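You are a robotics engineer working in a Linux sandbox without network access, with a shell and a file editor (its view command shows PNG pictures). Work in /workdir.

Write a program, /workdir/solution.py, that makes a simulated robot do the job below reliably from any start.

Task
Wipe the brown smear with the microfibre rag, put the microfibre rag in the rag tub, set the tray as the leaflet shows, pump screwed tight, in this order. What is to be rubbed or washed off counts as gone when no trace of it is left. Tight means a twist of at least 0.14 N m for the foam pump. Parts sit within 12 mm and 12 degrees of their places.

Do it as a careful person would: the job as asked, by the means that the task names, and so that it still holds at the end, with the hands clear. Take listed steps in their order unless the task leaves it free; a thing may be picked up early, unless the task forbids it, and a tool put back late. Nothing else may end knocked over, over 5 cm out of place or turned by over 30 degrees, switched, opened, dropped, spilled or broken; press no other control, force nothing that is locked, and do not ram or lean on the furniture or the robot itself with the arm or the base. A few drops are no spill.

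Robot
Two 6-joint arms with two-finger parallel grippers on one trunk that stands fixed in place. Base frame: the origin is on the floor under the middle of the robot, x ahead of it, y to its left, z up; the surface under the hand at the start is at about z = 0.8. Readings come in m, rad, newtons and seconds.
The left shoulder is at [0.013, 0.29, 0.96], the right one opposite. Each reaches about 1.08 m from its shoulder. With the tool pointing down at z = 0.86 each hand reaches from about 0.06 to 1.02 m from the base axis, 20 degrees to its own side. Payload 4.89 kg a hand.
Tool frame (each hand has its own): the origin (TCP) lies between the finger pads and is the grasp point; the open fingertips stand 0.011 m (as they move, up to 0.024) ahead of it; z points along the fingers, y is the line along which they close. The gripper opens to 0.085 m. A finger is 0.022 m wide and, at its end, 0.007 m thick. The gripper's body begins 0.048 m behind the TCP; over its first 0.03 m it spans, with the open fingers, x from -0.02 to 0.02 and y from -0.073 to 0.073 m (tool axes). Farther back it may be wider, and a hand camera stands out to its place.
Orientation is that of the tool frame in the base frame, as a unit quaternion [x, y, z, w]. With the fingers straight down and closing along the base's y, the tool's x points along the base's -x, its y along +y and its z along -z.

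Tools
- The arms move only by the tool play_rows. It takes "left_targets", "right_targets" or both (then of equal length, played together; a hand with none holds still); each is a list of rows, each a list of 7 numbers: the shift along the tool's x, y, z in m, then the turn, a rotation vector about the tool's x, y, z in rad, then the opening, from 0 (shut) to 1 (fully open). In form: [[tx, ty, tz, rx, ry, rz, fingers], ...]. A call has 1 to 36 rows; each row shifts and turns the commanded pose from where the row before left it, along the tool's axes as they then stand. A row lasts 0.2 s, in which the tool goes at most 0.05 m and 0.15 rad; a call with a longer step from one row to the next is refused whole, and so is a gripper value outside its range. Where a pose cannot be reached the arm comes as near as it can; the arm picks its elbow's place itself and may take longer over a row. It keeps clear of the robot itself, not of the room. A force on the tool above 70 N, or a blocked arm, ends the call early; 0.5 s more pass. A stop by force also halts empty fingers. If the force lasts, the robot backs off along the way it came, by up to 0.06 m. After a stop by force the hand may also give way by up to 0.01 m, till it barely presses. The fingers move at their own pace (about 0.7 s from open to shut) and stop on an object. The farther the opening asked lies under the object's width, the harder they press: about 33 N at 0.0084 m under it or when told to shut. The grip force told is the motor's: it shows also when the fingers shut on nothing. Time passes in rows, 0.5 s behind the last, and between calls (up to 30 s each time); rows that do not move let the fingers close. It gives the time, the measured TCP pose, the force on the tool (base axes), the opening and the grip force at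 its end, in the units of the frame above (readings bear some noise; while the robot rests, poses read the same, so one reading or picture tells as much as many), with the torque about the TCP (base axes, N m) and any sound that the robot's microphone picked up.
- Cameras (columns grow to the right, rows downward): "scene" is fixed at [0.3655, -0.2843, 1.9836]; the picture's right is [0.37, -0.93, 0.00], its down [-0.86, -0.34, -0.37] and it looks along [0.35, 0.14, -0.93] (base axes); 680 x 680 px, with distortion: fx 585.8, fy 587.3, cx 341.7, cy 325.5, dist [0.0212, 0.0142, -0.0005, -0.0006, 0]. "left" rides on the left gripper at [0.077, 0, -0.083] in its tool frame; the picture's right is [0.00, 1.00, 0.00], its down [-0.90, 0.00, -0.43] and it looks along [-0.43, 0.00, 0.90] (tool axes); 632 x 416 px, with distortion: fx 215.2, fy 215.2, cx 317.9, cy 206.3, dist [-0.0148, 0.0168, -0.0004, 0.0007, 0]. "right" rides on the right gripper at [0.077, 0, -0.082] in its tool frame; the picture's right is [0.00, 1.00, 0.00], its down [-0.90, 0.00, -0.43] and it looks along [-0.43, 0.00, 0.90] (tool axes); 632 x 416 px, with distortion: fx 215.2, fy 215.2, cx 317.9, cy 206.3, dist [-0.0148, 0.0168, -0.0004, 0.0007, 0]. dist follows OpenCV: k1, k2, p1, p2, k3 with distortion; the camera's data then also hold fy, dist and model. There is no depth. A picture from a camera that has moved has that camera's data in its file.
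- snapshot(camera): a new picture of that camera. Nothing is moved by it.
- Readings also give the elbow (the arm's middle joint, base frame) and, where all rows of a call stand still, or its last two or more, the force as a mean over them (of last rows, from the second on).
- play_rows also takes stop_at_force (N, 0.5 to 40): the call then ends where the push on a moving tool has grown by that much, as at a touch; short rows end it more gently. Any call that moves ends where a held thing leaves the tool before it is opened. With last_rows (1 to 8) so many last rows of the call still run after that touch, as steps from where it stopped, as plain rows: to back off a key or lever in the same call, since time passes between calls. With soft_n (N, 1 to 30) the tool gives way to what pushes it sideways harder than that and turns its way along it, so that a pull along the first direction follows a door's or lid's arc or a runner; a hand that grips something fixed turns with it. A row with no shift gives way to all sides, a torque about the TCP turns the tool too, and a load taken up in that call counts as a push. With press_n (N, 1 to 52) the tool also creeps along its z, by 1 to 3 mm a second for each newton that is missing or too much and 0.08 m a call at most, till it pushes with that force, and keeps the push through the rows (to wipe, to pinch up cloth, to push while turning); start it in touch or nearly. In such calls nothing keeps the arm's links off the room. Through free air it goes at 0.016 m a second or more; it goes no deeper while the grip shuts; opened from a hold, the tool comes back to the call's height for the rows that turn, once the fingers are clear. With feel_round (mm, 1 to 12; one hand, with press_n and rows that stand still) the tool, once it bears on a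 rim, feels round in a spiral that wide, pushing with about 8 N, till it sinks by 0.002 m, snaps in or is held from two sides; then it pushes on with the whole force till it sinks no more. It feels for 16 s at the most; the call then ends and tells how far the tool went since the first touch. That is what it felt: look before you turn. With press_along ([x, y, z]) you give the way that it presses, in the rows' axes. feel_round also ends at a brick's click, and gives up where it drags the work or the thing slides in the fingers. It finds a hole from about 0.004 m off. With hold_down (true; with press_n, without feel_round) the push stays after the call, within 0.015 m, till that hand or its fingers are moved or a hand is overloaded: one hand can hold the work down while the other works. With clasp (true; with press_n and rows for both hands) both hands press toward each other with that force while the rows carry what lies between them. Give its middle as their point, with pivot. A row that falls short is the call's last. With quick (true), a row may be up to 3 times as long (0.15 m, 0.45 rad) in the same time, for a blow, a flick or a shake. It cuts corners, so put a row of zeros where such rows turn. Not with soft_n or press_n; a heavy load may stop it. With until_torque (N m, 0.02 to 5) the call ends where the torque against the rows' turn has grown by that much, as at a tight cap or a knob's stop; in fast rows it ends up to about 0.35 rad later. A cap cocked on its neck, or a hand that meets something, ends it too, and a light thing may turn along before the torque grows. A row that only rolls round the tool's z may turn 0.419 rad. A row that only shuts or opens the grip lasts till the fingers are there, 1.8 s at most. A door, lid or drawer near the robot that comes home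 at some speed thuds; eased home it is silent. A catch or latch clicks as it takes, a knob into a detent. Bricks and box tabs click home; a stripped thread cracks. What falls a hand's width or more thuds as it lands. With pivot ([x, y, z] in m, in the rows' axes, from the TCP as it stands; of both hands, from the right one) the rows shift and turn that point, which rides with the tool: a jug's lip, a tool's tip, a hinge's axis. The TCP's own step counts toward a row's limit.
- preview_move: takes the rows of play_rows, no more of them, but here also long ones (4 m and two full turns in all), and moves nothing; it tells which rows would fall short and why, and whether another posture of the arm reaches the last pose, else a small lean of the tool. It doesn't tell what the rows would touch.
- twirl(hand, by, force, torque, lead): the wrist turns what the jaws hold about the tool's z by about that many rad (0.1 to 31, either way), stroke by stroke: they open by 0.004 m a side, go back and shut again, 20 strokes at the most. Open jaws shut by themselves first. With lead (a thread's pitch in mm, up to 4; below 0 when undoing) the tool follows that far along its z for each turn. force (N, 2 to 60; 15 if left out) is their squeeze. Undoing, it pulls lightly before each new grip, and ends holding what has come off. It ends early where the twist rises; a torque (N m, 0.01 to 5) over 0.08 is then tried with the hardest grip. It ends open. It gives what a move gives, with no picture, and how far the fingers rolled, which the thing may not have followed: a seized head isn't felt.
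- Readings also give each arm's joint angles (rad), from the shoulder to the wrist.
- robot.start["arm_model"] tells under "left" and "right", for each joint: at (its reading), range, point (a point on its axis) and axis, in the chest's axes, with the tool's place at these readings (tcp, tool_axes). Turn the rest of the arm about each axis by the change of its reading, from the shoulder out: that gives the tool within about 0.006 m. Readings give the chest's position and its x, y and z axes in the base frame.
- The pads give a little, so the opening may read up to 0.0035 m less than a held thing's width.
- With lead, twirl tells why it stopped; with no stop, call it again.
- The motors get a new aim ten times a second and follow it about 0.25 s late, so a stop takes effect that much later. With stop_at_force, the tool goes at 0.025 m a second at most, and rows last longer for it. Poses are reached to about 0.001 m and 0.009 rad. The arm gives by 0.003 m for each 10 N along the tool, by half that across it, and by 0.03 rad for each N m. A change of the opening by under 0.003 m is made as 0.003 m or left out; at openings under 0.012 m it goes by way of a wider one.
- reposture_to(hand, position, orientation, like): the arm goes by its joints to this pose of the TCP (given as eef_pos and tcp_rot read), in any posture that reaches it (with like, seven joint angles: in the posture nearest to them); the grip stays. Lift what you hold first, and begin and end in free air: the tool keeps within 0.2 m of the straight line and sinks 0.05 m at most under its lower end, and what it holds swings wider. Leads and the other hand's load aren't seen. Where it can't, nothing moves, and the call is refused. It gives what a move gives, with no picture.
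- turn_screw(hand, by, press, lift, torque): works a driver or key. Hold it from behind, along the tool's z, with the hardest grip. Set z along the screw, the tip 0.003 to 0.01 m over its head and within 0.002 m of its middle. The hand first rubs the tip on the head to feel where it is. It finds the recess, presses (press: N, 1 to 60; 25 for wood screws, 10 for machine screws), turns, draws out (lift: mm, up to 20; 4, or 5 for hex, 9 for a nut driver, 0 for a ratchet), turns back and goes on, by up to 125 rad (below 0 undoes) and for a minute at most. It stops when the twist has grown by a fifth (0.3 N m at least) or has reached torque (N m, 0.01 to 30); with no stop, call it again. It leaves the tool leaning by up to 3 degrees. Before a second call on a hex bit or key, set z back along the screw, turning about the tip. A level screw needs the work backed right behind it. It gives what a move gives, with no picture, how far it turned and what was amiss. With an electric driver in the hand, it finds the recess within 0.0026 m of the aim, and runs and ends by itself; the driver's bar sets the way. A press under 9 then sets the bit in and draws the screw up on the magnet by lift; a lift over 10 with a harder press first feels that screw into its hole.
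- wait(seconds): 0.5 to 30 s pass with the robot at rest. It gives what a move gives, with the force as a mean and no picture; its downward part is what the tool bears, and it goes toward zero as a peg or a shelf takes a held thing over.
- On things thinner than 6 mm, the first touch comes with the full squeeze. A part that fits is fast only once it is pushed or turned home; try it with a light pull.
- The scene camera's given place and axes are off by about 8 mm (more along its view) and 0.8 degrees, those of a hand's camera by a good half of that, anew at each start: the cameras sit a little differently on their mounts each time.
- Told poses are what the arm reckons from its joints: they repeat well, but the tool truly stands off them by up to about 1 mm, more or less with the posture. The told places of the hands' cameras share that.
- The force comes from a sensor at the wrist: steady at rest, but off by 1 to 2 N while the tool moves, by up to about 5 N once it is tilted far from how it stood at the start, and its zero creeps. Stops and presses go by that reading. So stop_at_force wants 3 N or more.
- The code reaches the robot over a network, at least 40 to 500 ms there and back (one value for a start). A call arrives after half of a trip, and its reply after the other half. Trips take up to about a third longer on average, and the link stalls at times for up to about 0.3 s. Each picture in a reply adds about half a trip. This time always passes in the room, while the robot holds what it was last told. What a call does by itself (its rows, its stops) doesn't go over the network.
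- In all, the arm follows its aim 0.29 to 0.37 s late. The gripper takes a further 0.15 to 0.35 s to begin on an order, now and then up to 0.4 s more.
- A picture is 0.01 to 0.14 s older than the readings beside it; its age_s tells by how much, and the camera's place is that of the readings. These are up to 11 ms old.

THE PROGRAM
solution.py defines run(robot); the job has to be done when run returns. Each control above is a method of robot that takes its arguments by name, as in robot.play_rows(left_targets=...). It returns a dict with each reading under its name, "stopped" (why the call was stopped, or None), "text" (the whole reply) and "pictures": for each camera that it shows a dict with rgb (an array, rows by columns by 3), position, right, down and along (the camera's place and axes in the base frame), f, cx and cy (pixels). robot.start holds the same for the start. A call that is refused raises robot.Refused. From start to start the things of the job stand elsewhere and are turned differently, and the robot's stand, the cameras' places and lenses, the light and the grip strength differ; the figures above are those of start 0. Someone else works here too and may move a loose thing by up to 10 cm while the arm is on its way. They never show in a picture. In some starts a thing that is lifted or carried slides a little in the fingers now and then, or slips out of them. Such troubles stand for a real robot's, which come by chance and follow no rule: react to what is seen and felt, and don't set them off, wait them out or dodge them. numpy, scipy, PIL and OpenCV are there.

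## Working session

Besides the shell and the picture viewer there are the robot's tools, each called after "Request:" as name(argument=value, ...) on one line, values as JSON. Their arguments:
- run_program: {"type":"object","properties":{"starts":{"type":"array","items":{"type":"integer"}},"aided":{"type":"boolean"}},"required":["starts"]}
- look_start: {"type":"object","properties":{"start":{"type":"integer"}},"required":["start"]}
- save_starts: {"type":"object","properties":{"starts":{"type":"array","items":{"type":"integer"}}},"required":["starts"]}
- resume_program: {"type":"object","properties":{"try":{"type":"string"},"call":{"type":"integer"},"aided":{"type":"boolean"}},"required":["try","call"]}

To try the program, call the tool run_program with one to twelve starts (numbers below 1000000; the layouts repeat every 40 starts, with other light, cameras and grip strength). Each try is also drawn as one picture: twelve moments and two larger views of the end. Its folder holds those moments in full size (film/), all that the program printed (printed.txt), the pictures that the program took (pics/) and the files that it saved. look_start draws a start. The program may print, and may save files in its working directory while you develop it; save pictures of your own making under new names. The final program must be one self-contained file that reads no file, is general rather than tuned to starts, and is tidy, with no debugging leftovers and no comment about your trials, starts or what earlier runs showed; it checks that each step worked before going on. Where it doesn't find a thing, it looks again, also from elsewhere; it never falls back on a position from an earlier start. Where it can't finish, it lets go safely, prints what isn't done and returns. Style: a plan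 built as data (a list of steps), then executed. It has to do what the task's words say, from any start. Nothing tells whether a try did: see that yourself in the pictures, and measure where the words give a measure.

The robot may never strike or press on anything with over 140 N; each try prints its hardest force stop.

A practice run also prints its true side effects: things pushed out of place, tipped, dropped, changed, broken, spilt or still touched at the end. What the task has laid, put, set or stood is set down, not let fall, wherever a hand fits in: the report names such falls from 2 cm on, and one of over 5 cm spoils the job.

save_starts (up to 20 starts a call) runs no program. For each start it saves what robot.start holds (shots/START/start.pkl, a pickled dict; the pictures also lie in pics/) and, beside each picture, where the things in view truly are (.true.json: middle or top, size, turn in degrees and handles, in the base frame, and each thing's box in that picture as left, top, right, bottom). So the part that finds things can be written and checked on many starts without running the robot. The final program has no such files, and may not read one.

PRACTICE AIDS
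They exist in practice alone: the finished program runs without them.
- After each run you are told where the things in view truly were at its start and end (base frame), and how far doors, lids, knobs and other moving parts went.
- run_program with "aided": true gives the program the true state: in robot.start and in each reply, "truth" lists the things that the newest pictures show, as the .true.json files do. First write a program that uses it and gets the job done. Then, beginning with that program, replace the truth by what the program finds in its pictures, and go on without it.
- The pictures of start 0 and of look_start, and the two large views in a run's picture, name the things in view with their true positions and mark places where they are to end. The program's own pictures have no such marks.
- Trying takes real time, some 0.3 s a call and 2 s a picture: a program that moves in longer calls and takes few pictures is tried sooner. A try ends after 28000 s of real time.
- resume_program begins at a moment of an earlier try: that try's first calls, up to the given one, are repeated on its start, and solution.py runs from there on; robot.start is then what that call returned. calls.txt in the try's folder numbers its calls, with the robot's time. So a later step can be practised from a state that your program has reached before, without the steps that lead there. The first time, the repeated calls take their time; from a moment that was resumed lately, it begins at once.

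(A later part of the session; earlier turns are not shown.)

```bash
cd /workdir && cat src/f_scene.py
```

```text
# ------------------------------------------------------------------ the scene

FAR, RAG_SWEEP = 0.04, 0.08
DOUBTFUL, CONVINCING, SMEAR_FITS, TRAY_FITS = 0.0, 0.3, 0.45, 0.6
HEAD = 0.152 * UP
LIGHT_KINDS = MODELS.keys() - {"tray", "tub", "leaflet", "stand", "pump"}
SLIDING, WIDE_REACHES = freedom([0.008, 0.008, 0], [0, 0, 0.18]), (10, 7, 5, 3, 2, 2)
NEARBY = pose(0.005 * SPOKES[::30])
GRID_STEP = 0.003
GRID = np.stack([*np.meshgrid(np.arange(0.15, 1.4, GRID_STEP), np.arange(-1.05, 0.85, GRID_STEP), indexing="ij")], -1)


class Thing:
    """A thing of the job: where it is believed to be, and what is known of its label.

    It is `lost` when a picture has shown that it is no longer there.
    """

    def __init__(self, name, kind):
        self.name, self.kind, self.model = name, kind, MODELS[kind]
        self.pose, self.lost = None, True
        self.riders = []
        self.reaches = WIDE_REACHES if self.model.reach > 0.1 else (5, 3, 2, 2)
        self.votes = np.zeros(len(ROUND))

    def __str__(self):
        return "the " + self.name

    @property
    def middle(self):
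        return self.model.middle(self.pose)

    @property
    def upright(self):
        return lean(self.pose) < 0.35

    @property
    def rests(self):
        """The ways in which it may be set down: upright if it is, or else in any way that it can lie."""
        return self.model.rests[1:] if self.kind == "pump" else self.model.rests[:1 if self.upright else None]

    def move_to(self, where):
        """Believe the thing, with all that rides on it, to have been moved to a new pose."""
        for rider in self.riders:
            rider.move_to(where @ inverse(self.pose) @ rider.pose)
        self.pose, self.lost = where, False

    def play(self, views=1):
        """The motions by which the believed pose may be wrong.

        Things slide and turn where they rest. A cover may sit cocked on its glass.
        The pump may lie anyhow, but that takes two views to tell.
        """
        if self.kind == "cover" and self.pose[2, 3] > COUNTER + 0.04:
            return freedom(0.003, [0.15, 0.15, 0])
        if self.kind == "pump" and views > 1:
            return freedom(0.004, [0.1, 0.1, 0], self.pose[:3, :3])
        turns = self.model.symmetry > 1 or self.model.reach > 0.1 or not self.upright
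        return freedom([0.004, 0.004, 0], [0, 0, turns * min(0.15, 0.006 / self.model.reach)])

    def find_front(self, evidence):
        """Add what the views show of the label or nozzle to what was seen before, and turn the pose to it."""
        if not self.model.label and self.kind != "pump":
            return
        for entry in evidence:
            votes = (label_votes if self.model.label else nozzle_votes)(entry, self.pose)
            self.votes = self.votes + votes * (0.2 / norm(entry.view.eye - self.middle)) ** 2
        turn = front_of(self.votes)[0] - np.pi
        self.pose, self.votes = self.pose @ spin("z", turn), np.roll(self.votes, -round(turn / ROUND[1]))


class Scene:
    """All that is known of the counter and the things on it."""

    def __init__(self, kinds):
        self.things = {name: Thing(name, kind) for name, kind in kinds.items()}
        self.low, self.high = np.array([0.2, -1.0]), np.array([1.2, 0.8])
        self.smear = np.zeros((0, 2))

    def __getitem__(self, name):
        return self.things[name]

    def known(self, but=()):
        return [thing for thing in self.things.values() if thing.pose is not None and thing not in but]

    def on_counter(self, points, inset=0.0):
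        x, y, low, high = points[..., 0], points[..., 1], self.low + inset, self.high - inset
        return (x > low[0]) & (x < high[0]) & (y > low[1]) & (y < high[1])

    def solids(self, but=()):
        return [(part, thing.pose) for thing in self.known(but) for part in thing.model.solids]

    def gaps(self, centres, radii, but=()):
        """For each set of balls, how far it stays from the counter, the walls and each thing."""
        found = [centres[..., 2] - COUNTER, self.high[0] - centres[..., 0], self.high[1] - centres[..., 1]]
        found = [(gap - radii).min(-1) for gap in found]
        for thing in self.known(but):
            gap = np.broadcast_to(radii + FAR, centres.shape[:-1]).copy()
            near = norm(centres - thing.middle) < thing.model.reach + gap
            local = apply(inverse(thing.pose), centres[near])
            gap[near] = np.min([part.distance(local) for part in thing.model.solids], axis=0)
            found.append((gap - radii).min(-1))
        return np.stack(found, -1).clip(max=FAR)

    def plan_view(self, views, picture, level=COUNTER, but=None):
        """The mean over the views of `picture(view)` at the grid's points, where it is seen."""
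        points = np.concatenate([GRID, np.full(GRID.shape[:2] + (1,), level)], -1)
        screens = [] if but is None else self.solids(but)
        total, weight = 0.0, 1e-3
        for view in views:
            pixels = view.project(points)
            seen = sampled((~(view.unseen | covered(view, screens, 3))).astype(np.float32), pixels) > 0.99
            seen = seen / norm(points - view.eye) ** 3
            total, weight = total + seen * sampled(picture(view), pixels), weight + seen
        return total / weight, weight > 0.1

    def patch_of(self, views, paints, level, but):
        """The grid's points in the largest patch that has these paints."""
        chance = self.plan_view(views, lambda view: view.chance(paints), level, but)[0]
        inside = (chance > 0.4) & self.on_counter(GRID, 0.02)
        inside = cv2.morphologyEx(inside.astype(np.uint8), cv2.MORPH_OPEN, np.ones((3, 3)))
        count, patches = cv2.connectedComponents(cv2.dilate(inside, np.ones((5, 5))))
        sizes = np.bincount(patches[inside > 0], minlength=count + 1)
        return GRID[(patches == sizes.argmax()) & (inside > 0)]

    def locate_smear(self, views):
        """Lay the smear's outline where the counter is darker within it than round it. Gives how well it fits."""
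        dark, seen = self.plan_view(views, lambda view: view.shade.clip(0, 0.4) * view.chance(GROUND), but=())
        corners = (SMEAR_OUTLINE[:, ::-1] / GRID_STEP + 40.5).astype(np.int32)
        shape = cv2.fillConvexPoly(np.zeros((81, 81), np.float32), corners, 1)
        rim = cv2.dilate(shape, np.ones((13, 13))) - shape
        darker = (dark / 0.2 - 1) * (seen & self.on_counter(GRID, 0.04))
        fit = cv2.filter2D(darker, -1, shape / shape.sum() - rim / rim.sum())
        centre = GRID.reshape(-1, 2)[fit.argmax()]
        if fit.max() > SMEAR_FITS:
            self.smear = centre + (np.argwhere(shape) - 40) * GRID_STEP
        return fit.max()

    def traces(self, view):
        """The points on and round the smear's place that look darker than the counter next to them."""
        shade = view.shade.clip(0)
        spots = cv2.morphologyEx(shade, cv2.MORPH_TOPHAT, np.ones((35, 35))) > 0.11
        spots &= ~(view.unseen | covered(view, self.solids(), 5))
        spots = cv2.morphologyEx(spots.astype(np.uint8), cv2.MORPH_OPEN, np.ones((2, 3)))
        points = view.on_level(view.camera.pixels[spots > 0], COUNTER)[:, :2]
        return points[cdist(points, self.smear[::3]).min(1) < 0.008]

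    def measure_counter(self, views):
        """Find the counter's four edges; walls stand at the far one and the left one."""
        rises = np.zeros((2,) + GRID.shape[:2])
        for view in views:
            light, seen = self.plan_view([view], lambda view: view.light)
            seen = cv2.erode(seen.astype(np.uint8), np.ones((5, 5)))
            rises += seen * np.clip(np.gradient(blurred(light, 1.0)), -0.04, 0.04)
        for axis, places, splits in ((0, GRID[:, 0, 0], (0.5, 1.0)), (1, GRID[0, :, 1], (-0.6, 0.45))):
            rise = rises[axis].sum(1 - axis)
            self.low[axis] = places[np.argmax(rise * (places < splits[0]))]
            self.high[axis] = places[np.argmin(rise * (places > splits[1]))]

    def agreement(self, thing, view):
        """How well a view from near and above bears out the believed pose, and how much of the thing it would show."""
        pixel, sight = view.project(thing.middle), view.eye - thing.middle
        if norm(sight) > min(0.5, 2 * sight[2]) or np.any((pixel < 0) | (pixel > view.camera.shape[::-1])):
            return 0.0, 0.0
        return np.ravel(scores(self.evidence(thing, [view], thing.pose), thing.pose[None]))

    def review(self, view, but=()):
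        """Check the things of the job against a new view, and follow those that were moved."""
        for thing in self.known([*but, self["stand"], self["leaflet"]]):
            score, sight = self.agreement(thing, view)
            if sight > 0.6 and (thing.lost or score < DOUBTFUL
                                and backing(self.evidence(thing, [view], thing.pose), thing.pose) < UNBACKED):
                self.track(thing, view)

    def locate(self, thing, views, within=np.inf, tumbled=False):
        """Search the views for a thing, also where it was, and say whether it is found.

        Colours may make up for poor edges, but not for the stand: glare on the counter looks like steel.
        """
        where, score = self.search(thing, views, within, tumbled)
        hinted = score > CONVINCING / 2
        starts = [start for start in (where if hinted or thing.pose is None else None, thing.pose) if start is not None]
        if starts:
            thing.move_to(starts[0])
            evidence = self.evidence(thing, views, thing.pose)
            where, backed = best_fit(evidence, [*starts, *NEARBY @ thing.pose], thing.play(len(views)), thing.reaches)
            if tumbled and len(views) > 1 and thing.kind in LIGHT_KINDS and backed < 0.8:
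                where, backed = propped(evidence, where, backed, thing.reaches)
            by_colour = thing.kind != "stand" and (score > CONVINCING or hinted and backed > UNBACKED)
            found = by_colour or backed > WELL_BACKED
            thing.move_to(where if found else starts[-1])
            thing.lost, thing.votes = not found, np.zeros(len(ROUND))
            thing.find_front(evidence)
        return not thing.lost

    def rivals(self, thing):
        """The things that may hide a thing or take up its place. The pump may lie across flat ones."""
        return [rival for rival in self.known([thing, self["tray"]])
                if not rival.lost and (thing.kind != "pump" or rival.middle[2] > COUNTER + 0.02)]

    def evidence(self, thing, views, where=None):
        """The views' evidence of a thing, less what other things would hide of it in a pose, or else anywhere."""
        def hides(part, place, eye):
            return where is None or (norm((place @ part.middle)[:3, 3] - eye) < norm(thing.model.middle(where) - eye)
                                     and apply(place, part.corners)[:, 2].max() > thing.model.middle(where)[2])

        found = []
        for view in views:
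            masked = covered(view, [(part, rival.pose) for rival in self.rivals(thing) for part in rival.model.solids
                                    if hides(part, rival.pose, view.eye)
                                    or (thing.kind == "bottle" and rival in thing.riders)])
            if thing.kind in ("pump", "bottle"):
                masked &= view.chance([thing.model.key]) < 0.5
            if where is None:
                masked |= ~self.on_counter(view.on_level(view.camera.pixels, COUNTER))
            found.append(Evidence(view, thing.model, masked, 0.3 * (where is None)))
        return found

    def plausible(self, thing, poses):
        """Whether the thing would be on the counter in these poses, and not inside another."""
        middles = thing.model.middle(poses)
        if thing.name == "leaflet":
            return self.on_counter(middles) & (poses[:, 0, 0] > 0.85) & (poses[:, 0, 3] > self["tray"].middle[0])
        harmless = self.known(self.rivals(thing))
        return self.on_counter(middles) & (self.gaps(middles[:, None], 0.005, harmless).min(-1) > 0)

    def search(self, thing, views, within=np.inf, tumbled=False):
        """Look for a thing in the views, within a distance of where it was. Gives its pose and score."""
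        model, evidence = thing.model, self.evidence(thing, views)
        tumbled |= thing.name == "pump"

        def allowed(poses):
            near = thing.pose is None or norm((model.middle(poses) - thing.middle)[:, :2]) < within
            return self.plausible(thing, poses) & near

        rests = model.rests if tumbled else model.rests[:1]
        poses = np.concatenate([proposals(entry, rests, COUNTER, 3000 // len(views)) for entry in evidence])
        poses = poses[allowed(poses)]
        if not len(poses):
            return None, -1.0
        size = 0.004 + 0.08 * model.reach
        where = climb(evidence, poses[::1 + len(poses) // 800], freedom([size, size, 0], [0, 0, 0.3]), allowed)
        tray = self["tray"]
        if thing is not tray and norm((model.middle(where) - tray.middle)[:2]) < 0.14:
            where = shift(z=TRAY_FLOOR) @ where
        if thing.name == "stand":
            where = best_fit(evidence, where @ spin("z", ROUND[:90:9]), SLIDING, WIDE_REACHES)[0]
        if thing.name in ("stand", "leaflet"):
            shakes = 0.6 * RANDOM.normal(size=(int(200 * model.reach), 6)) @ freedom([size, size, 0], [0, 0, 0.17]).T
            where = best_fit(evidence, [where, *nudged(where, shakes, model.centre)], SLIDING, WIDE_REACHES)[0]
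        elif thing is tray:
            where = marks_aligned(views, where)
        elif thing.name != "pump" and lean(where) > 0.35:
            turned = nudged(where, [0, 0, 0, 0, 0, np.pi], model.centre)
            starts = [start @ shift(z=0.012 * k) for k in (0, -1, 1, -2, 2) for start in (where, turned)]
            where = best_fit(self.evidence(thing, views, where), starts, SLIDING, WIDE_REACHES)[0]
        elif thing.name == "pump" and len(views) > 1:
            head = where[:3, :3] @ HEAD + where[:3, 3]
            heads = head + np.multiply.outer(np.linspace(-0.03, 0.1, 14), views[-1].eye - head)[:, None]
            turns = Rotation.random(150, rng=RANDOM).as_rotvec()
            poses = np.concatenate([[where], (pose(heads, turns) @ pose(-HEAD)).reshape(-1, 4, 4)])
            where = climb(evidence, poses, freedom(0.005, 0.2), lambda p: model.lowest(p) > COUNTER - 0.004, 9)
        return where, scores(evidence, where[None])[0][0]

    def track(self, thing, view, glimpse=0.0):
        """Follow a thing that should be about where it was, and say whether it is still known.

        A view that would show less of it than the share `glimpse` is not enough to give it up.
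        A covered glass shows too faintly to be measured, and is wherever its cover is.
        """
        for cover in thing.riders if thing.kind == "glass" else ():
            if self.track(cover, view) and cover.middle[2] > thing.middle[2]:
                thing.pose, thing.lost = shift(*(cover.middle - thing.middle)[:2]) @ thing.pose, False
                return True
        evidence, start = self.evidence(thing, [view], thing.pose), thing.pose
        sight = scores(evidence, start[None])[1][0]
        if sight < 0.15 or (thing.lost and thing.kind == "pump"):
            return not thing.lost

        def starts():
            yield start
            yield climb(evidence, start[None].repeat(6, 0), 2 * thing.play())
            yield from NEARBY @ start
            where, score = self.search(thing, [view], within=0.14)
            if score > CONVINCING:
                yield where

        where, backed = best_fit(evidence, starts(), thing.play(), thing.reaches, 0.2 * (not thing.lost))
        moved = norm(thing.model.middle(where) - thing.middle)
        if backed < (WELL_BACKED if thing.lost or moved > 0.012 else UNBACKED):
            thing.lost = thing.lost or sight > glimpse
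            return not thing.lost
        if moved > 0.012:
            print(f"{thing} is {moved:.3f} m from where it was")
            thing.move_to(where)
            thing.votes = np.zeros(len(ROUND))
        thing.pose, thing.lost = where, moved > 0.012 and thing.kind == "pump"
        thing.find_front(evidence)
        return not thing.lost

    def track_in_hand(self, thing, views):
        """Measure how a held thing sits. It is only taken to have slid or turned where that fits clearly better.

        The first view is that of the hand which holds it.
        """
        evidence, tool, reaches = [Evidence(view, thing.model) for view in views], views[0].tool, (6, 4, 3, 2)
        where, backed = best_fit(evidence, [thing.pose], freedom([0.0015, 0.0015, 0], 0), reaches)
        slides = RANDOM.normal(size=(24, 6)) @ freedom([0.006, 0, 0.006], [0, 0.15, 0], tool[:3, :3]).T
        slides = np.vstack([slides * np.linspace(0, 1.5, len(slides))[:, None],
                            np.outer(np.arange(0.01, 0.045, 0.005), np.r_[-UP, 0, 0, 0])])
        starts = nudged(thing.pose, slides, apply(inverse(thing.pose), tool[None, :3, 3])[0])
        askew = 0.005 if len(views) == 1 else 0.02
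        play = freedom([0.002, 0.0006, 0.002], [askew, 0.03, askew], tool[:3, :3])
        slid, better = best_fit(evidence, starts, play, reaches, 0.2)
        if max(backed, better) > UNBACKED:
            thing.move_to(slid if better > backed + 0.07 * (thing.kind != "pump") else where)
            thing.find_front(evidence)
```

```bash
cd /workdir && cat src/i_job.py
```

```text
# ------------------------------------------------------------------ the job

KINDS = {"tray": "tray", "leaflet": "leaflet", "tub": "tub", "stand": "stand", "bottle": "bottle",
         "block": "block", "dish": "dish", "soap": "soap", "pump": "pump",
         "orange miniature": "orange", "blue miniature": "blue", "pink miniature": "pink",
         "right glass": "glass", "left glass": "glass", "right cover": "cover", "left cover": "cover"}

# Each part's place: on what, where on it, and how deep within it.
SEATS = {
    "bottle": ("tray", shift(*BOTTLE_MARK, TRAY_FLOOR), 0.0),
    "pump": ("bottle", shift(z=0.021), 0.104),
    "dish": ("tray", shift(z=TRAY_FLOOR), 0.0),
    "soap": ("dish", shift(z=DISH_FLOOR), 0.012),
    "right glass": ("tray", shift(GLASS_MARK[0], -GLASS_MARK[1], TRAY_FLOOR), 0.0),
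    "left glass": ("tray", shift(*GLASS_MARK, TRAY_FLOOR), 0.0),
    "right cover": ("right glass", shift(z=0.071), 0.014),
    "left cover": ("left glass", shift(z=0.071), 0.014),
    "block": ("tray", shift(*BLOCK_MARK, TRAY_FLOOR), 0.0),
    "orange miniature": ("block", shift(0, HOLE_PITCH, HOLE_FLOOR), 0.019),
    "blue miniature": ("block", shift(0, 0, HOLE_FLOOR), 0.019),
    "pink miniature": ("block", shift(0, -HOLE_PITCH, HOLE_FLOOR), 0.019),
}
LOOSE_PARTS = [name for name in SEATS if name != "pump"]

# Views of the whole counter (hand, x, y, yaw, pitch), and of the tray (hand, yaw, pitch).
OVERVIEW = [("left", .45, .25, 0, .07), ("right", .48, -.45, 0, .07), ("right", .89, -.58, 0, .45),
            ("right", .85, -.25, -.17, .42), ("left", .87, .28, .09, .45), ("left", .83, .05, .17, .42)]
TRAY_VIEWS = [("left", 1.22, .15), ("left", -1.4, .32), ("right", -1.22, .15), ("right", 1.4, .32)]

RAG_PAINTS, RAG_OPENING, RAG_ROOM = ("rag", "purple", "leaf"), 0.06, 0.025
PINCH_HEIGHT, RAG_CARRIED = COUNTER + 0.03, COUNTER + 0.17
LANE, WIPING_PUSH = 0.025, 8.0
SCREWING_PUSH, TIGHT, ROLL_RANGE = 10.0, 0.25, 2.8
THREAD_PITCH, THREAD_TURN = 0.004, 3 * np.pi


def raised(points, height):
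    points = np.asarray(points)
    return np.concatenate([points, np.full(points.shape[:-1] + (1,), height)], -1)


class Job(Worker):
    """The steps of the job. Each can be tried again after a setback, and ends only when seen to be done."""

    def __init__(self, robot):
        super().__init__(robot, KINDS)
        self.rag, self.screwed = None, 0.0
        self.dragged = {"tray": np.zeros(3), "tub": np.zeros(3)}

    def survey(self):
        """Calibrate the cameras on the tray, and find the counter's edges, the things, the smear and the rag."""
        scene, tray, views = self.scene, self.scene["tray"], []

        def gaze(hand, tool):
            if len(views) > 1:
                self.make_way_for(hand)
            self.travel(hand, tool)
            views.append(self.arms.view(hand))

        for hand, x, y, yaw, pitch in OVERVIEW:
            self.arms.opening[hand] = FULL_OPENING
            gaze(hand, gazing((x, y, COUNTER), yaw, pitch, 0.43))
        scene.measure_counter(views)
        scene.locate(tray, views)
        if tray.pose is None:
            raise Setback("the tray is not to be seen")
        scene.locate(scene["leaflet"], views)
        for hand, yaw, pitch in TRAY_VIEWS:
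            leans = np.linspace(0, 0.6, 7)
            tools = pose(tray.middle) @ spin("y", -leans) @ gazing((0, 0, 0), yaw, pitch, 0.32)
            gaze(hand, tools[np.argmin(2 * leans + strain(hand, tools))])
        close = views[len(OVERVIEW):]
        tray.move_to(calibrate(views, marks_aligned(close, tray.pose)))
        if backing([Evidence(view, tray.model) for view in close], tray.pose) < TRAY_FITS:
            tray.pose = None
            raise Setback("the tray's marks are not to be made out")
        scene.measure_counter(views[:len(OVERVIEW)])
        for thing in list(scene.things.values())[1:]:
            scene.locate(thing, views)
        scene.locate_smear(views)
        self.rag = scene.patch_of(close, RAG_PAINTS, COUNTER + 0.012, but=[tray])
        if not len(scene.smear) or not len(self.rag):
            raise Setback("the smear or the rag is not to be seen")
        views.clear()
        for thing in scene.things.values():
            if thing.lost:
                self.find(thing)

    def gap_to_smear(self, thing, poses):
        """How near a thing in these poses comes to the smear, seen from above."""
        points = apply(inverse(poses), raised(self.scene.smear[::3], COUNTER + 0.01))
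        gaps = np.min([part.distance(points.reshape(-1, 3)) for part in thing.model.solids], axis=0)
        return gaps.reshape(points.shape[:-1]).min(-1)

    def in_the_way(self, things, room):
        return [thing for thing in things if thing.pose is not None and self.gap_to_smear(thing, thing.pose) < room]

    def clear_smear(self):
        """Move aside what stands on the smear, or so near that the rag would sweep it along."""
        scene = self.scene
        parts = [scene[name] for name in SEATS]
        for _ in range(12):
            if loose := self.in_the_way(parts, RAG_SWEEP):
                thing = max(loose, key=lambda thing: thing.model.height)
                self.bring(thing, self.aside(thing, 2))
                continue
            scene.locate_smear([self.inspect(raised(scene.smear.mean(0), COUNTER))])
            if covering := self.in_the_way([scene[name] for name in self.dragged], 0.012):
                self.dragged[covering[0].name] += self.drag(covering[0], self.way_off_smear(covering[0]))
            elif not self.in_the_way(parts, RAG_SWEEP):
                return
        raise Setback("the smear cannot be got clear")

    def way_off_smear(self, thing):
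        """The short pull that takes the tray or the tub farthest from the smear without meeting anything."""
        ways = 0.04 * SPOKES[::5 if thing.name == "tray" else 45] @ thing.pose[:3, :3].T
        moved = pose(ways) @ thing.pose
        shells = apply(moved, thing.model.corners)
        free = self.scene.gaps(shells, 0.0, [thing])[:, 1:].min(-1) > 0.005
        return ways[np.argmax(free + self.gap_to_smear(thing, moved))]

    def see_rag(self, view):
        self.rag = self.scene.patch_of([view], RAG_PAINTS, COUNTER + 0.015, but=[self.scene["tray"], self.scene["tub"]])
        return len(self.rag) > 300

    def find_rag(self):
        last_seen = [raised(self.rag.mean(0), COUNTER)] if len(self.rag) else []
        for spot in last_seen + [self.scene["tray"].middle] + SWEEP[::-1]:
            if self.see_rag(self.inspect(spot, distance=0.38)):
                return
        raise Setback("the rag is nowhere to be seen")

    def plan_pinch(self):
        """The hand, and the tool's pose, for pinching the rag across its middle and taking it to the tub."""
        middle = self.rag.mean(0)
        along = heading(np.linalg.svd(self.rag - middle, full_matrices=False)[2][0])
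        inner = self.rag[np.argsort(norm(self.rag - middle))[[0, 20, 50, 90, 140, 200]]]
        options = []
        for hand in HANDS:
            onward = self.planner.stance(hand, [raised(self.scene["tub"].middle[:2], PINCH_HEIGHT + 0.02)], 0.03)[0]
            for point in raised(inner, PINCH_HEIGHT):
                cost, turn = self.planner.stance(hand, [point], RAG_OPENING, along + ENDS)
                options.append((cost + onward + 20 * norm(point[:2] - middle), hand, pose(point) @ turn))
        cost, hand, tool = min(options, key=lambda option: option[0])
        if np.isinf(cost):
            raise Setback("the rag is out of reach")
        return hand, tool

    def take_rag(self):
        """Pinch the rag up from wherever it lies."""
        for _ in range(5):
            if self.has_rag:
                return
            if len(self.rag) <= 300:
                self.find_rag()
            hand, tool = self.plan_pinch()
            middle = self.rag.mean(0)
            self.make_way_for(hand)
            self.arms.opening[hand] = RAG_OPENING
            self.travel(hand, shift(z=0.15) @ tool)
            if not self.see_rag(self.look(hand)) or norm(self.rag.mean(0) - middle) > 0.02:
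                continue
            self.go(hand, shift(z=0.025) @ tool, pace=0.025)
            self.go(hand, shift(z=-0.025) @ tool, pace=0.004, stop_at_force=TOUCH)
            self.arms.set_fingers(hand, 0.0, rows=9, press_n=5, press_along=(-tool[2, :3]).tolist())
            self.hand, self.has_rag, self.rag = hand, True, self.rag[:1]
            self.go(hand, shift(z=RAG_CARRIED - PINCH_HEIGHT) @ tool, pace=0.025)
        raise Setback("the rag could not be taken")

    def lanes(self, stain):
        """The ends of strokes that cover a stain and keep clear of the things round it."""
        grid = GRID.reshape(-1, 2)
        grid = grid[norm(grid - stain.mean(0)) < 0.2]
        grid = grid[cdist(grid, stain[::3]).min(1) < 0.02]
        grid = grid[self.scene.gaps(raised(grid, COUNTER + 0.015)[:, None], 0.0)[:, 1:].min(-1) > RAG_ROOM]
        low, high = stain[:, 0].min(), stain[:, 0].max()
        count = int((high - low) / LANE) + 1
        lanes = [grid[np.abs(grid[:, 0] - low - (k + 0.5) / count * (high - low)) < GRID_STEP] for k in range(count)]
        return [lane[[lane[:, 1].argmin(), lane[:, 1].argmax()]] for lane in lanes if len(lane)]

    def rub(self, stain):
        """Press the rag on the counter and go to and fro over a stain, lane by lane and back again."""
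        hand, lanes = self.hand, self.lanes(stain)
        if not lanes:
            raise Setback("the rag cannot be brought to what is left of the smear")
        points = np.vstack([stain.mean(0), *(lane[[0, 1, 0]] for lane in lanes + lanes[::-1]), stain.mean(0)])
        cost, turn = self.planner.stance(hand, raised(np.concatenate(lanes), PINCH_HEIGHT), 0.01)
        if np.isinf(cost):
            raise Setback("the smear is out of reach")
        start = pose(raised(points[0], PINCH_HEIGHT)) @ turn
        self.make_way_for(hand)
        self.travel(hand, shift(z=RAG_CARRIED - PINCH_HEIGHT) @ start)
        self.go(hand, shift(z=0.025) @ start, pace=0.025)
        self.go(hand, shift(z=-0.02) @ start, pace=0.004, stop_at_force=TOUCH)
        strokes = pose(raised(points[1:], self.arms.tool(hand)[2, 3])) @ turn
        stopped = self.go(hand, *strokes, pace=0.02, press_n=WIPING_PUSH, press_along=(-turn[2, :3]).tolist())
        self.go(hand, shift(z=RAG_CARRIED - PINCH_HEIGHT) @ self.arms.tool(hand), pace=0.025)
        if stopped:
            raise Setback(f"the wiping was cut short: {stopped}")

    def hold_over(self, thing):
        """Bring the rag over the middle of the tub or the tray, along its length. Gives the pose for letting go."""
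        point = raised(thing.middle[:2], PINCH_HEIGHT + 0.02)
        yaws = heading(thing.pose[:3, 0]) + np.add.outer(ENDS, [-0.3, 0, 0.3]).ravel()
        cost, turn = self.planner.stance(self.hand, [point], 0.05, yaws)
        if np.isinf(cost):
            raise NoWay(f"{thing} is out of reach")
        self.make_way_for(self.hand)
        self.travel(self.hand, pose(raised(point[:2], RAG_CARRIED + 0.01)) @ turn)
        return pose(point) @ turn

    def traces_left(self):
        """Hold the rag aside, on its own hand's side if that will do, and look for traces with the other hand."""
        scene = self.scene
        for thing in sorted((scene["tub"], scene["tray"]), key=lambda thing: -SIDE[self.hand] * thing.middle[1]):
            with suppress(NoWay):
                self.hold_over(thing)
                return scene.traces(self.inspect(raised(scene.smear.mean(0), COUNTER), pitch=0.3))
        raise Setback("the smear's place cannot be seen")

    def wipe_smear(self):
        """Rub till no trace is to be seen."""
        stain = self.scene.smear
        for _ in range(2):
            self.take_rag()
            self.rub(stain)
            stain = self.traces_left()
            if not len(stain):
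                self.scene.smear = stain
                return
        raise Setback("traces of the smear are left")

    def stow_rag(self):
        """Lower the rag into the tub and see that it lies within the rim."""
        tub = self.scene["tub"]
        for _ in range(4):
            self.take_rag()
            tool, aimed = self.hold_over(tub), tub.middle
            if not self.scene.track(tub, self.look(self.hand)):
                self.find(tub)
            if norm(tub.middle - aimed) > 0.01:
                continue
            self.go(self.hand, shift(z=0.03) @ tool, pace=0.015)
            self.go(self.hand, tool, pace=0.005, stop_at_force=TOUCH)
            self.has_rag = False
            self.arms.set_fingers(self.hand, 0.05)
            self.go(self.hand, shift(z=0.12) @ tool, pace=0.015)
            view = self.inspect(tub.middle, pitch=0.0)
            if self.scene.track(tub, view) and self.see_rag(view):
                offsets = np.abs(apply(inverse(tub.pose), raised(self.rag, COUNTER)))[:, :2]
                if np.mean((offsets < tub.model.corners.max(0)[:2]).all(1)) > 0.9:
                    return
        raise Setback("the rag does not lie in the tub")

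    def put_back(self, name):
        """Draw the tray or the tub back if it had to make way for the wiping."""
        for _ in range(3):
            if norm(self.dragged[name]) < 0.02:
                return
            self.dragged[name] += self.drag(self.scene[name], -self.dragged[name])
        raise Setback(f"the {name} is not back in its place")

    def goal_of(self, name):
        support, place, sink = SEATS[name]
        places = place @ spin("z", ANY_SIDE) if name == "pump" else self.scene[name].model.alike(place)
        return Goal(places, self.scene[support], sink)

    def seat(self, name, goal=None):
        """Bring a part to its place, after what it rests on."""
        thing, goal = self.scene[name], goal or self.goal_of(name)
        if goal.support.name in SEATS and name != "pump":
            self.seat(goal.support.name)
        self.bring(thing, goal)
        if thing.model.symmetry == 2 and (inverse(goal.poses[0]) @ thing.pose)[0, 0] < 0:
            thing.pose = thing.pose @ spin("z", np.pi)

    def stand_bottle(self):
        """Stand the bottle on its mark or, if the hands could not screw the pump on there, at the tray's front."""
        tray, places = self.scene["tray"], shift([BOTTLE_MARK[0], -0.094], 0, TRAY_FLOOR)
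        on_mark, at_front = (self.planner.steadying(tray.pose @ place)[0] for place in places)
        self.seat("bottle", Goal(places[1:] if on_mark > at_front + 2.5 else places[:1], tray))

    def insert_pump(self):
        """Take a close look at how the pump lies, and at its stand if that is near, and put it in the bottle."""
        pump, stand = self.scene["pump"], self.scene["stand"]
        self.stand_bottle()
        views = self.find(pump)
        if norm(stand.middle - pump.middle) < 0.13:
            self.scene.locate(stand, views, within=0.11)
        if not self.goal_of("pump").met_by(pump):
            self.screwed = 0.0
            self.seat("pump")

    def find_bottle(self):
        """Measure the bottle afresh. A pump that was put into it is looked for there first."""
        bottle, pump = self.scene["bottle"], self.scene["pump"]
        views = self.find(bottle)
        if pump in bottle.riders:
            pump.move_to(self.goal_of("pump").poses[0] @ spin("z", heading((inverse(bottle.pose) @ pump.pose)[:3, 0])))
            pump.lost = True
            self.scene.locate(pump, views)

    def screw_pump(self):
        """One hand steadies the bottle; the other turns the collar, stroke by stroke, till it is tight."""
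        bottle, pump = self.scene["bottle"], self.scene["pump"]
        if bottle.lost or pump.lost:
            self.find_bottle()
        if not self.goal_of("pump").met_by(pump) or not bottle.upright:
            self.insert_pump()
        cost, hand, tool = self.planner.steadying(bottle.pose)
        if np.isinf(cost):
            raise Setback("the two hands cannot get at the bottle")
        driver, aimed = other(hand), bottle.pose
        self.travel(driver, PARKED[driver])
        self.arms.opening[hand] = opening = self.planner.opening(hand, tool, 0.054)
        self.travel(hand, tool @ shift(z=-STAND_OFF))
        if not self.scene.track(bottle, self.look(hand)) or norm((bottle.pose - aimed)[:3, 3]) > 0.008:
            bottle.lost = True
            raise Setback("the bottle is not where it was")
        self.close_on(hand, bottle, pose((bottle.pose - aimed)[:3, 3]) @ tool, 0.054, STEADYING.squeeze)
        try:
            self.tighten(driver)
        finally:
            self.withdraw(hand, opening)
            self.travel(hand, PARKED[hand])

    def collar_grip(self, hand, sense):
        """The grip on the collar, clear of the nozzle, that leaves most room to turn; and that room."""
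        bottle, pump = self.scene["bottle"], self.scene["pump"]
        foot = raised((bottle.pose + 2 * pump.pose)[:2, 3] / 3, pump.pose[2, 3])
        tools = pose(foot) @ spin("z", heading(pump.pose[:3, 0]) + ENDS) @ COLLAR_GRIP
        rooms = ROLL_RANGE - sense * Posture(hand, tools).roll
        best = np.argmax(rooms * (rooms < 2 * ROLL_RANGE))
        return tools[best], rooms[best]

    def stroke(self, hand, angle, screwing):
        """Grip the collar, turn it by up to an angle and let go. Gives the turn made and the twist at its end.

        When `screwing`, the hand follows the thread and stops at a good twist. Else it holds the pump clear of it.
        """
        arms, pump = self.arms, self.scene["pump"]
        tool, room = self.collar_grip(hand, np.sign(angle))
        self.travel(hand, tool @ shift(z=-STAND_OFF))
        self.close_on(hand, pump, tool, COLLAR_WIDTH, GRASPS["pump"].squeeze)
        start, idle = arms.tool(hand), arms.torque(hand)[2]
        angle = np.clip(angle, -room, room)
        angles = np.r_[0, 0, 0, np.linspace(0, angle, int(abs(angle) / ROW_TURN) + 2)]
        if screwing:
            stopped = arms.follow(hand, spin("z", angles) @ shift(z=angles * THREAD_PITCH / (2 * np.pi)),
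                                  press_n=SCREWING_PUSH, until_torque=TIGHT)
            for _ in range(12 * bool(stopped)):
                arms.follow(hand, spin("z", np.array([0, 0.02, 0.02, 0.02])))
                if arms.torque(hand)[2] - idle > TIGHT:
                    break
        else:
            lifts = np.r_[0, np.full(len(angles) - 2, -0.007), 0]
            arms.follow(hand, shift(z=lifts) @ spin("z", np.r_[angles[1:], angle]))
        twist = arms.torque(hand)[2] - idle
        turned = Posture(hand, arms.tool(hand)).roll - Posture(hand, start).roll
        pump.move_to(arms.tool(hand) @ inverse(start) @ pump.pose)
        self.withdraw(hand, COLLAR_OPENING)
        return turned, twist

    def aim_nozzle(self, hand):
        """Turn the loose pump so that the thread will leave its nozzle at the front."""
        bottle, pump = self.scene["bottle"], self.scene["pump"]
        for _ in range(4):
            self.travel(hand, self.collar_grip(hand, 1)[0] @ shift(z=-STAND_OFF))
            pump.votes = 0.1 * pump.votes
            if not self.scene.track(pump, self.look(hand)):
                raise Setback("the pump is not in the bottle")
            amiss = wrap(heading(pump.pose[:3, 0]) - heading(bottle.pose[:3, 0]) - THREAD_TURN)
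            if self.screwed or abs(amiss) < 0.045:
                return
            self.stroke(hand, amiss, screwing=False)

    def tighten(self, hand):
        """Screw the pump home. If it binds early, undo it and begin again."""
        self.arms.opening[hand] = COLLAR_OPENING
        self.aim_nozzle(hand)
        for _ in range(10):
            turned, twist = self.stroke(hand, THREAD_TURN, screwing=True)
            self.screwed += turned
            if twist > TIGHT and self.screwed > THREAD_TURN - 1.0:
                print(f"the pump is tight after {self.screwed:.1f} rad, under a twist of {twist:.2f} N m")
                return
            if twist > TIGHT:
                while self.screwed > 0.1:
                    self.screwed += min(self.stroke(hand, -self.screwed, screwing=True)[0], -0.1)
                self.screwed = 0.0
                raise Setback("the pump has bound before it was home")
        raise Setback("the pump does not get tight")

    def check_tray(self):
        """Look at the finished tray from two sides, and mend what is amiss."""
        for side in (np.pi - 0.9, np.pi + 0.9):
            view = self.inspect(self.scene["tray"].middle, side, 0.45, 0.33)
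            for name in ("tray", *SEATS):
                if self.scene.agreement(self.scene[name], view)[1] > 0.4:
                    self.scene.track(self.scene[name], view)
        for name in LOOSE_PARTS:
            self.seat(name)

    def let_go(self):
        """Set down whatever is held, on the free counter or else where it was taken from."""
        if self.held:
            try:
                self.put(self.aside(self.held, 4))
            except Setback:
                if self.held:
                    self.put(Goal(self.origin[None]))

    def park(self):
        self.let_go()
        if self.has_rag:
            self.stow_rag()
        for hand in sorted(HANDS, key=lambda hand: self.arms.tool(hand)[2, 3]):
            self.travel(hand, PARKED[hand])


Step = namedtuple("Step", "purpose action arguments", defaults=[()])
PLAN = [
    Step("find the things", Job.survey),
    Step("clear the smear", Job.clear_smear),
    Step("wipe the smear", Job.wipe_smear),
    Step("put the rag in the tub", Job.stow_rag),
    Step("leave the tub in its place", Job.put_back, ("tub",)),
    Step("leave the tray in its place", Job.put_back, ("tray",)),
    Step("stand the bottle on the tray", Job.stand_bottle),
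    Step("put the pump in the bottle", Job.insert_pump),
    Step("screw the pump tight", Job.screw_pump),
    *(Step(f"put the {name} in its place", Job.seat, (name,)) for name in LOOSE_PARTS),
    Step("check the tray", Job.check_tray),
    Step("clear the hands", Job.park),
]
TRIES = 6


def carry_out(job, step):
    """Try a step till it is done. Says whether it is."""
    for _ in range(TRIES):
        try:
            job.let_go()
            step.action(job, *step.arguments)
            print(f"done: {step.purpose}")
            return True
        except (Setback, job.arms.robot.Refused, ValueError, LookupError, cv2.error) as setback:
            print(f"setback ({step.purpose}): {setback}")
    return False


def run(robot):
    job, undone = Job(robot), []
    for step in PLAN:
        if (PLAN[0] in undone and step is not PLAN[-1]) or not carry_out(job, step):
            undone.append(step)
    for step in undone:
        print(f"NOT DONE: {step.purpose}")
```

```bash
cd /workdir && cat src/h_skills.py
```

```text
# ------------------------------------------------------------------ skills

HANGING_RAG = np.array([(0, 0, .04, .045)] + [(x, y, .075, .03) for x in (-.04, .04) for y in (-.025, .025)])
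SWEEP = [np.array([x, y, COUNTER]) for x, y in (
    (.6, -.3), (.9, -.3), (.9, -.6), (.6, -.65), (.4, -.35), (.6, .1), (.9, .1), (.85, .35), (.5, .3))]
HANDY = (0.5, -0.4, COUNTER), (0.62, 0.25, COUNTER)
TOUCH, COSTLY, RELAY_COST = 4.0, 3.5, 1.5
DITHERS = 0.002 * np.array([(0, 0), (1, 0), (-1, 0), (0, 1), (0, -1), (1, 1), (-1, -1), (1, -1), (-1, 1)])


def near(first, second, distance, angle):
    step = inverse(first) @ second
    return norm(step[:3, 3]) < distance and norm(turn_of(step)) < angle


class Worker:
    """Looking, taking, carrying and setting down, each checked as it is done.

    One hand works at a time: `hand` holds the thing `held` in the pose `grip`, or the rag.
    """

    def __init__(self, robot, kinds):
        self.arms, self.scene = Arms(robot), Scene(kinds)
        self.planner = Planner(self.scene, self.arms)
        self.hand = self.held = self.grip = self.origin = None
        self.has_rag = False

    def carried(self, hand):
        return [self.held, *self.held.riders] if self.held and hand == self.hand else []

    def after_move(self, stopped):
        """Keep track of what is held. Passes on why the move was stopped."""
        thing, slipped = self.held, "left the tool" in (stopped or "")
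        if thing:
            thing.move_to(self.arms.tool(self.hand) @ self.grip)
            if slipped or not self.arms.grips(self.hand):
                thing.move_to(thing.model.grounded(thing.pose, COUNTER))
                thing.lost, self.held = True, None
                raise Setback(f"{thing} has slipped out of the fingers")
        if self.has_rag and (slipped or self.arms.width(self.hand) < 0.0012):
            self.has_rag = False
            raise Setback("the rag has slipped out of the fingers")
        return stopped

    def go(self, hand, *targets, **options):
        return self.after_move(self.arms.go(hand, *targets, **options))

    def travel(self, hand, end):
        """Take a hand, with what it holds, through free air to a pose."""
        carried = self.carried(hand)
        shells = [apply(inverse(self.arms.tool(hand)) @ thing.pose, thing.model.shell) for thing in carried]
        load = np.vstack([HANGING_RAG if self.has_rag and hand == self.hand else NO_LOAD]
                         + [np.c_[shell, np.zeros(len(shell))] for shell in shells])
        if near(self.arms.tool(hand), end, 0.002, 0.02):
            return
        stopped = self.after_move(self.arms.follow(hand, self.planner.route(hand, end, load, carried)))
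        if stopped or not near(self.arms.tool(hand), end, 0.015, 0.06):
            raise Setback(f"the {hand} hand did not get where it should ({stopped})")

    def make_way_for(self, hand):
        self.travel(other(hand), PARKED[other(hand)])

    def look(self, hand):
        view = self.arms.view(hand)
        self.scene.review(view, but=self.carried(self.hand))
        return view

    def inspect(self, target, sides=ANY_SIDE, pitch=0.15, distance=0.3, but=()):
        """Bring a free hand's camera to look at a point."""
        busy = self.held or self.has_rag
        hand, tool = self.planner.viewpoint([other(self.hand)] if busy else HANDS, target, sides, pitch, distance, but)
        if not busy:
            self.make_way_for(hand)
        self.travel(hand, tool)
        return self.look(hand)

    def find(self, thing):
        """Look for a thing from three sides where it was, or else all over the counter. Gives the last views."""
        for spot in [None] * (thing.pose is not None) + SWEEP:
            thing.lost = True
            if spot is None or self.scene.locate(thing, [self.inspect(spot, pitch=0.3)], tumbled=True):
                views = [self.inspect(thing.middle, side, 0.5, 0.22, [thing]) for side in np.radians([180, 300, 60])]
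                if self.scene.locate(thing, views, tumbled=True):
                    return views
        raise Setback(f"{thing} is nowhere to be seen")

    def read_label(self, thing):
        """Look at a labelled thing from the side till it is clear which way it faces."""
        for k in range(3):
            if not thing.model.label or not thing.upright or thing.lost or front_of(thing.votes)[1] < 0.06:
                return
            edges = heading(-thing.pose[:3, 0]) + np.array([-1, 1]) * (np.radians(thing.model.label[3]) + 0.5 * k)
            self.scene.track(thing, self.inspect(thing.middle, edges, 0.8, 0.2, [thing]))

    def approach(self, thing, transfer):
        """Stand off from a grasp and look. Says whether the thing is as the grasp was planned for."""
        hand, tool = transfer.hand, thing.pose @ transfer.grasp
        self.make_way_for(hand)
        self.arms.opening[hand] = self.planner.opening(hand, tool, transfer.width)
        self.travel(hand, tool @ shift(z=-STAND_OFF))
        return self.scene.track(thing, self.look(hand)) and near(tool, thing.pose @ transfer.grasp, 0.008, 0.1)

    def close_on(self, hand, thing, tool, width, squeeze):
        """Advance from the stand-off and grip a thing, or back off again if it is not there."""
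        self.arms.go(hand, tool @ shift(z=-STAND_OFF), tool @ shift(z=-0.065), pace=0.02)
        trouble = self.arms.go(hand, tool, pace=0.005, stop_at_force=TOUCH)
        opening = self.arms.opening[hand]
        if not trouble:
            self.arms.set_fingers(hand, width - squeeze)
            if self.arms.grips(hand) and abs(self.arms.width(hand) - width) < 0.005:
                return
            trouble = f"the fingers stand {self.arms.width(hand):.4f} m apart"
        self.withdraw(hand, opening)
        thing.lost = True
        raise Setback(f"{thing} was not gripped: {trouble}")

    def withdraw(self, hand, opening):
        self.arms.set_fingers(hand, opening)
        self.arms.go(hand, self.arms.tool(hand) @ shift(z=-STAND_OFF), pace=0.025)

    def take(self, thing, transfer):
        hand = transfer.hand
        self.close_on(hand, thing, thing.pose @ transfer.grasp, transfer.width, GRASPS[thing.kind].squeeze)
        self.hand, self.held, self.grip = hand, thing, inverse(transfer.grasp)
        self.origin = thing.pose
        for support in self.scene.known():
            support.riders = [rider for rider in support.riders if rider is not thing]
        self.go(hand, shift(z=LIFT) @ self.arms.tool(hand), pace=0.015)
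        self.check_grip(self.look(hand))
        drawn = self.planner.way_out(hand, thing) @ self.arms.tool(hand)
        if not near(drawn, self.arms.tool(hand), 0.002, 0.02):
            self.go(hand, drawn, pace=0.01)

    def check_grip(self, *views):
        """Measure how the held thing sits in the fingers."""
        self.scene.track_in_hand(self.held, views)
        self.grip = inverse(views[0].tool) @ self.held.pose

    def side_views(self):
        """A view of the held thing by the other hand's camera, from beyond the fingers, if one can be had."""
        tool, views = self.arms.tool(self.hand), []
        sides = heading(np.multiply.outer([-1, 1], tool[:3, 1]) + tool[:3, 2])
        with suppress(NoWay):
            views.append(self.inspect(self.held.middle, sides, 1.0, 0.2, [self.held]))
        self.make_way_for(self.hand)
        return views

    def hover(self, goal):
        """Bring the held thing over a goal as both are seen from there. Gives the pose it is to sink to."""
        hand, thing = self.hand, self.held
        for _ in range(4):
            place = self.planner.placement(hand, thing, goal)
            self.travel(hand, shift(z=goal.rise) @ goal.poses[place] @ inverse(self.grip))
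            views = [self.look(hand)]
            if goal.support and thing.kind == "pump":
                views += self.side_views()
            self.check_grip(*views)
            if goal.support and not all([self.scene.track(goal.support, view, 0.5) for view in views]):
                raise Setback(f"{goal.support} is not where it was")
            if near(shift(z=goal.rise) @ goal.poses[place], thing.pose, 0.01, 0.1):
                return goal.poses[place]
        raise Setback(f"{thing} does not stay still in the fingers")

    def lower(self, goal, where):
        """Lower the held thing till it bears, trying round its place if it catches. Says whether it is down."""
        hand, thing, tool = self.hand, self.held, where @ inverse(self.grip)
        hooked = thing.kind == "cover" and goal.support
        slack = 0.03 if not goal.support else 0.012 if not goal.sink else 0.0085 if thing.kind == "pump" else 0.006
        if hooked:
            first, *rest = self.planner.hooking(hand, thing, goal.support, where)
            self.go(hand, first, pace=0.012)
            self.go(hand, *rest, pace=0.002, stop_at_force=2 * TOUCH)
            self.go(hand, shift(z=0.004) @ tool, pace=0.002, stop_at_force=TOUCH)
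        else:
            self.go(hand, shift(z=goal.rise - 0.005) @ tool, shift(z=goal.sink + 0.008) @ tool,
                    pace=0.005, stop_at_force=2 * TOUCH)
        for k, dither in enumerate(DITHERS if goal.sink and not hooked else DITHERS[:1]):
            height = thing.pose[2, 3] - where[2, 3] + 0.005
            if k:
                self.go(hand, shift(z=0.005) @ self.arms.tool(hand), shift(*dither, height) @ tool, pace=0.005)
            pace = 0.002 + max(height - 0.025, 0) / 40
            if not self.go(hand, shift(*dither, -0.014) @ tool, pace=pace, stop_at_force=TOUCH) and goal.support:
                print(f"nothing bears {thing} at its place")
                break
            if thing.pose[2, 3] - where[2, 3] < slack:
                return True
            print(f"{thing} has caught {thing.pose[2, 3] - where[2, 3]:.3f} m above its place")
        self.go(hand, shift(z=goal.rise) @ tool, pace=0.015)
        return False

    def put(self, goal):
        """Set the held thing down at a goal, let go and see how it stands. On the counter the pump may roll away."""
        hand, thing = self.hand, self.held
        for _ in range(3):
            where = self.hover(goal)
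            if self.lower(goal, where):
                break
        else:
            if goal.support:
                goal.support.lost = True
            raise Setback(f"{thing} will not go down into its place")
        thing.move_to(where)
        self.held, thing.lost = None, thing.kind == "pump" and not goal.support
        if goal.support:
            goal.support.riders.append(thing)
        self.withdraw(hand, self.planner.opening(hand, self.arms.tool(hand), self.arms.width(hand)))
        self.scene.track(thing, self.look(hand))

    def bring(self, thing, goal):
        """Bring a thing to a goal, by way of a resting place where one grasp cannot do it."""
        for _ in range(8):
            for needed in (goal.support, thing):
                if needed and needed.lost:
                    self.find(needed)
            if goal.support and not goal.support.upright:
                raise Setback(f"{goal.support} has fallen over")
            self.read_label(thing)
            if goal.met_by(thing):
                return
            transfer = self.planner.transfer(thing, thing.pose, goal)
            if transfer.cost > COSTLY:
                relay = self.planner.relay(thing, goal)
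                transfer = relay if relay.cost + RELAY_COST < transfer.cost else transfer
            if np.isfinite(transfer.cost):
                self.move(thing, transfer)
            else:
                self.make_room_for(thing, goal)
        raise Setback(f"{thing} does not end up in its place")

    def move(self, thing, transfer):
        """Take a thing and set it down at its goal, or straight back if it slides far as it is lifted."""
        if self.approach(thing, transfer):
            self.take(thing, transfer)
            slid = norm((self.grip @ transfer.grasp)[:3, 3]) > 0.015
            if slid:
                print(f"{thing} has slid in the fingers")
            self.put(Goal(self.origin[None]) if slid else transfer.goal)

    def make_room_for(self, thing, goal):
        """Put aside a loose thing that keeps the fingers from a thing or its goal, or else get it into the open."""
        into_open = self.planner.transfer(thing, thing.pose, self.aside(thing, 2, thing.middle.clip(*HANDY)))
        hemmed_in = np.isinf(into_open.cost)
        spot = thing.middle if hemmed_in else goal.poses[0, :3, 3]
        seated = [rider for support in self.scene.known() for rider in support.riders
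                  if support is not thing or rider.kind == "pump"]
        for neighbour in sorted(self.scene.known([thing, *seated]), key=lambda rival: norm(rival.middle - spot)):
            if neighbour.kind in GRASPS and norm(neighbour.middle - spot) < 0.12:
                transfer = self.planner.transfer(neighbour, neighbour.pose, self.aside(neighbour, 2))
                if np.isfinite(transfer.cost):
                    self.move(neighbour, transfer)
                    return
        if hemmed_in:
            self.nudge(thing)
        elif not thing.upright:
            self.move(thing, into_open)
        else:
            raise Setback(f"there is no way to bring {thing} to its place")

    def nudge(self, thing):
        hand, (first, last) = self.planner.nudging(thing)
        self.make_way_for(hand)
        self.arms.opening[hand] = NUDGING_OPENING
        self.travel(hand, shift(z=STAND_OFF) @ first)
        thing.lost, blocked = True, self.go(hand, first, pace=0.005, stop_at_force=TOUCH)
        if not blocked:
            self.go(hand, last, pace=0.005, stop_at_force=TOUCH)
        self.go(hand, pose(STAND_OFF * UP - 0.1 * (last - first)[:3, 3]) @ self.arms.tool(hand), pace=0.02)
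        if blocked:
            raise Setback(f"the fingers do not get behind {thing}")

    def aside(self, thing, count, towards=None):
        """A goal on the free counter near a thing or a point. A held thing may also lie as it was found."""
        rests = [*thing.rests, self.origin] if self.held and lean(self.origin) > 1.2 else thing.rests
        spots = self.planner.free_spots(thing, thing.middle if towards is None else towards, count)
        turns = 24 if self.held else 8
        return Goal(np.concatenate([self.planner.resting_poses(thing.model, np.array(rests), spot, turns)
                                    for spot in spots]))

    def drag(self, thing, way):
        """Draw the tray or the tub over the counter, with the fingers inside its leading wall."""
        start, ahead = thing.middle, way / norm(way)
        points = thing.pose[:3, 3] + 0.034 * UP + np.arange(0, 0.2, 0.001)[:, None] * ahead
        gaps = thing.model.solids[0].distance(apply(inverse(thing.pose), points - 0.02 * UP))
        first, last = points[np.argmax(gaps < 0.028)], points[np.argmax(gaps < 0.011)] + way
        options = [(*self.planner.stance(hand, [first], 0.03, heading(way) + ENDS), hand) for hand in HANDS]
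        cost, turn, hand = min(options, key=lambda option: option[0])
        if np.isinf(cost):
            raise Setback(f"there is no way to reach into {thing}")
        self.make_way_for(hand)
        self.arms.opening[hand] = 0.03
        self.travel(hand, pose(first + 0.06 * UP) @ turn)
        if self.scene.track(thing, self.look(hand)) and norm(thing.middle - start) < 0.008:
            self.go(hand, pose(first) @ turn, pace=0.005, stop_at_force=TOUCH)
            last[2] = self.arms.tool(hand)[2, 3] + 0.001
            if last[2] - fingertip(0.03) < COUNTER + thing.model.height - 0.004:
                self.go(hand, pose(last) @ turn, pace=0.005, stop_at_force=15)
                thing.move_to(shift(*(way + self.arms.tool(hand)[:3, 3] - last)[:2]) @ thing.pose)
            self.go(hand, pose(0.1 * UP - 0.01 * ahead) @ self.arms.tool(hand), pace=0.02)
            self.scene.track(thing, self.look(hand))
        return thing.middle - start
```

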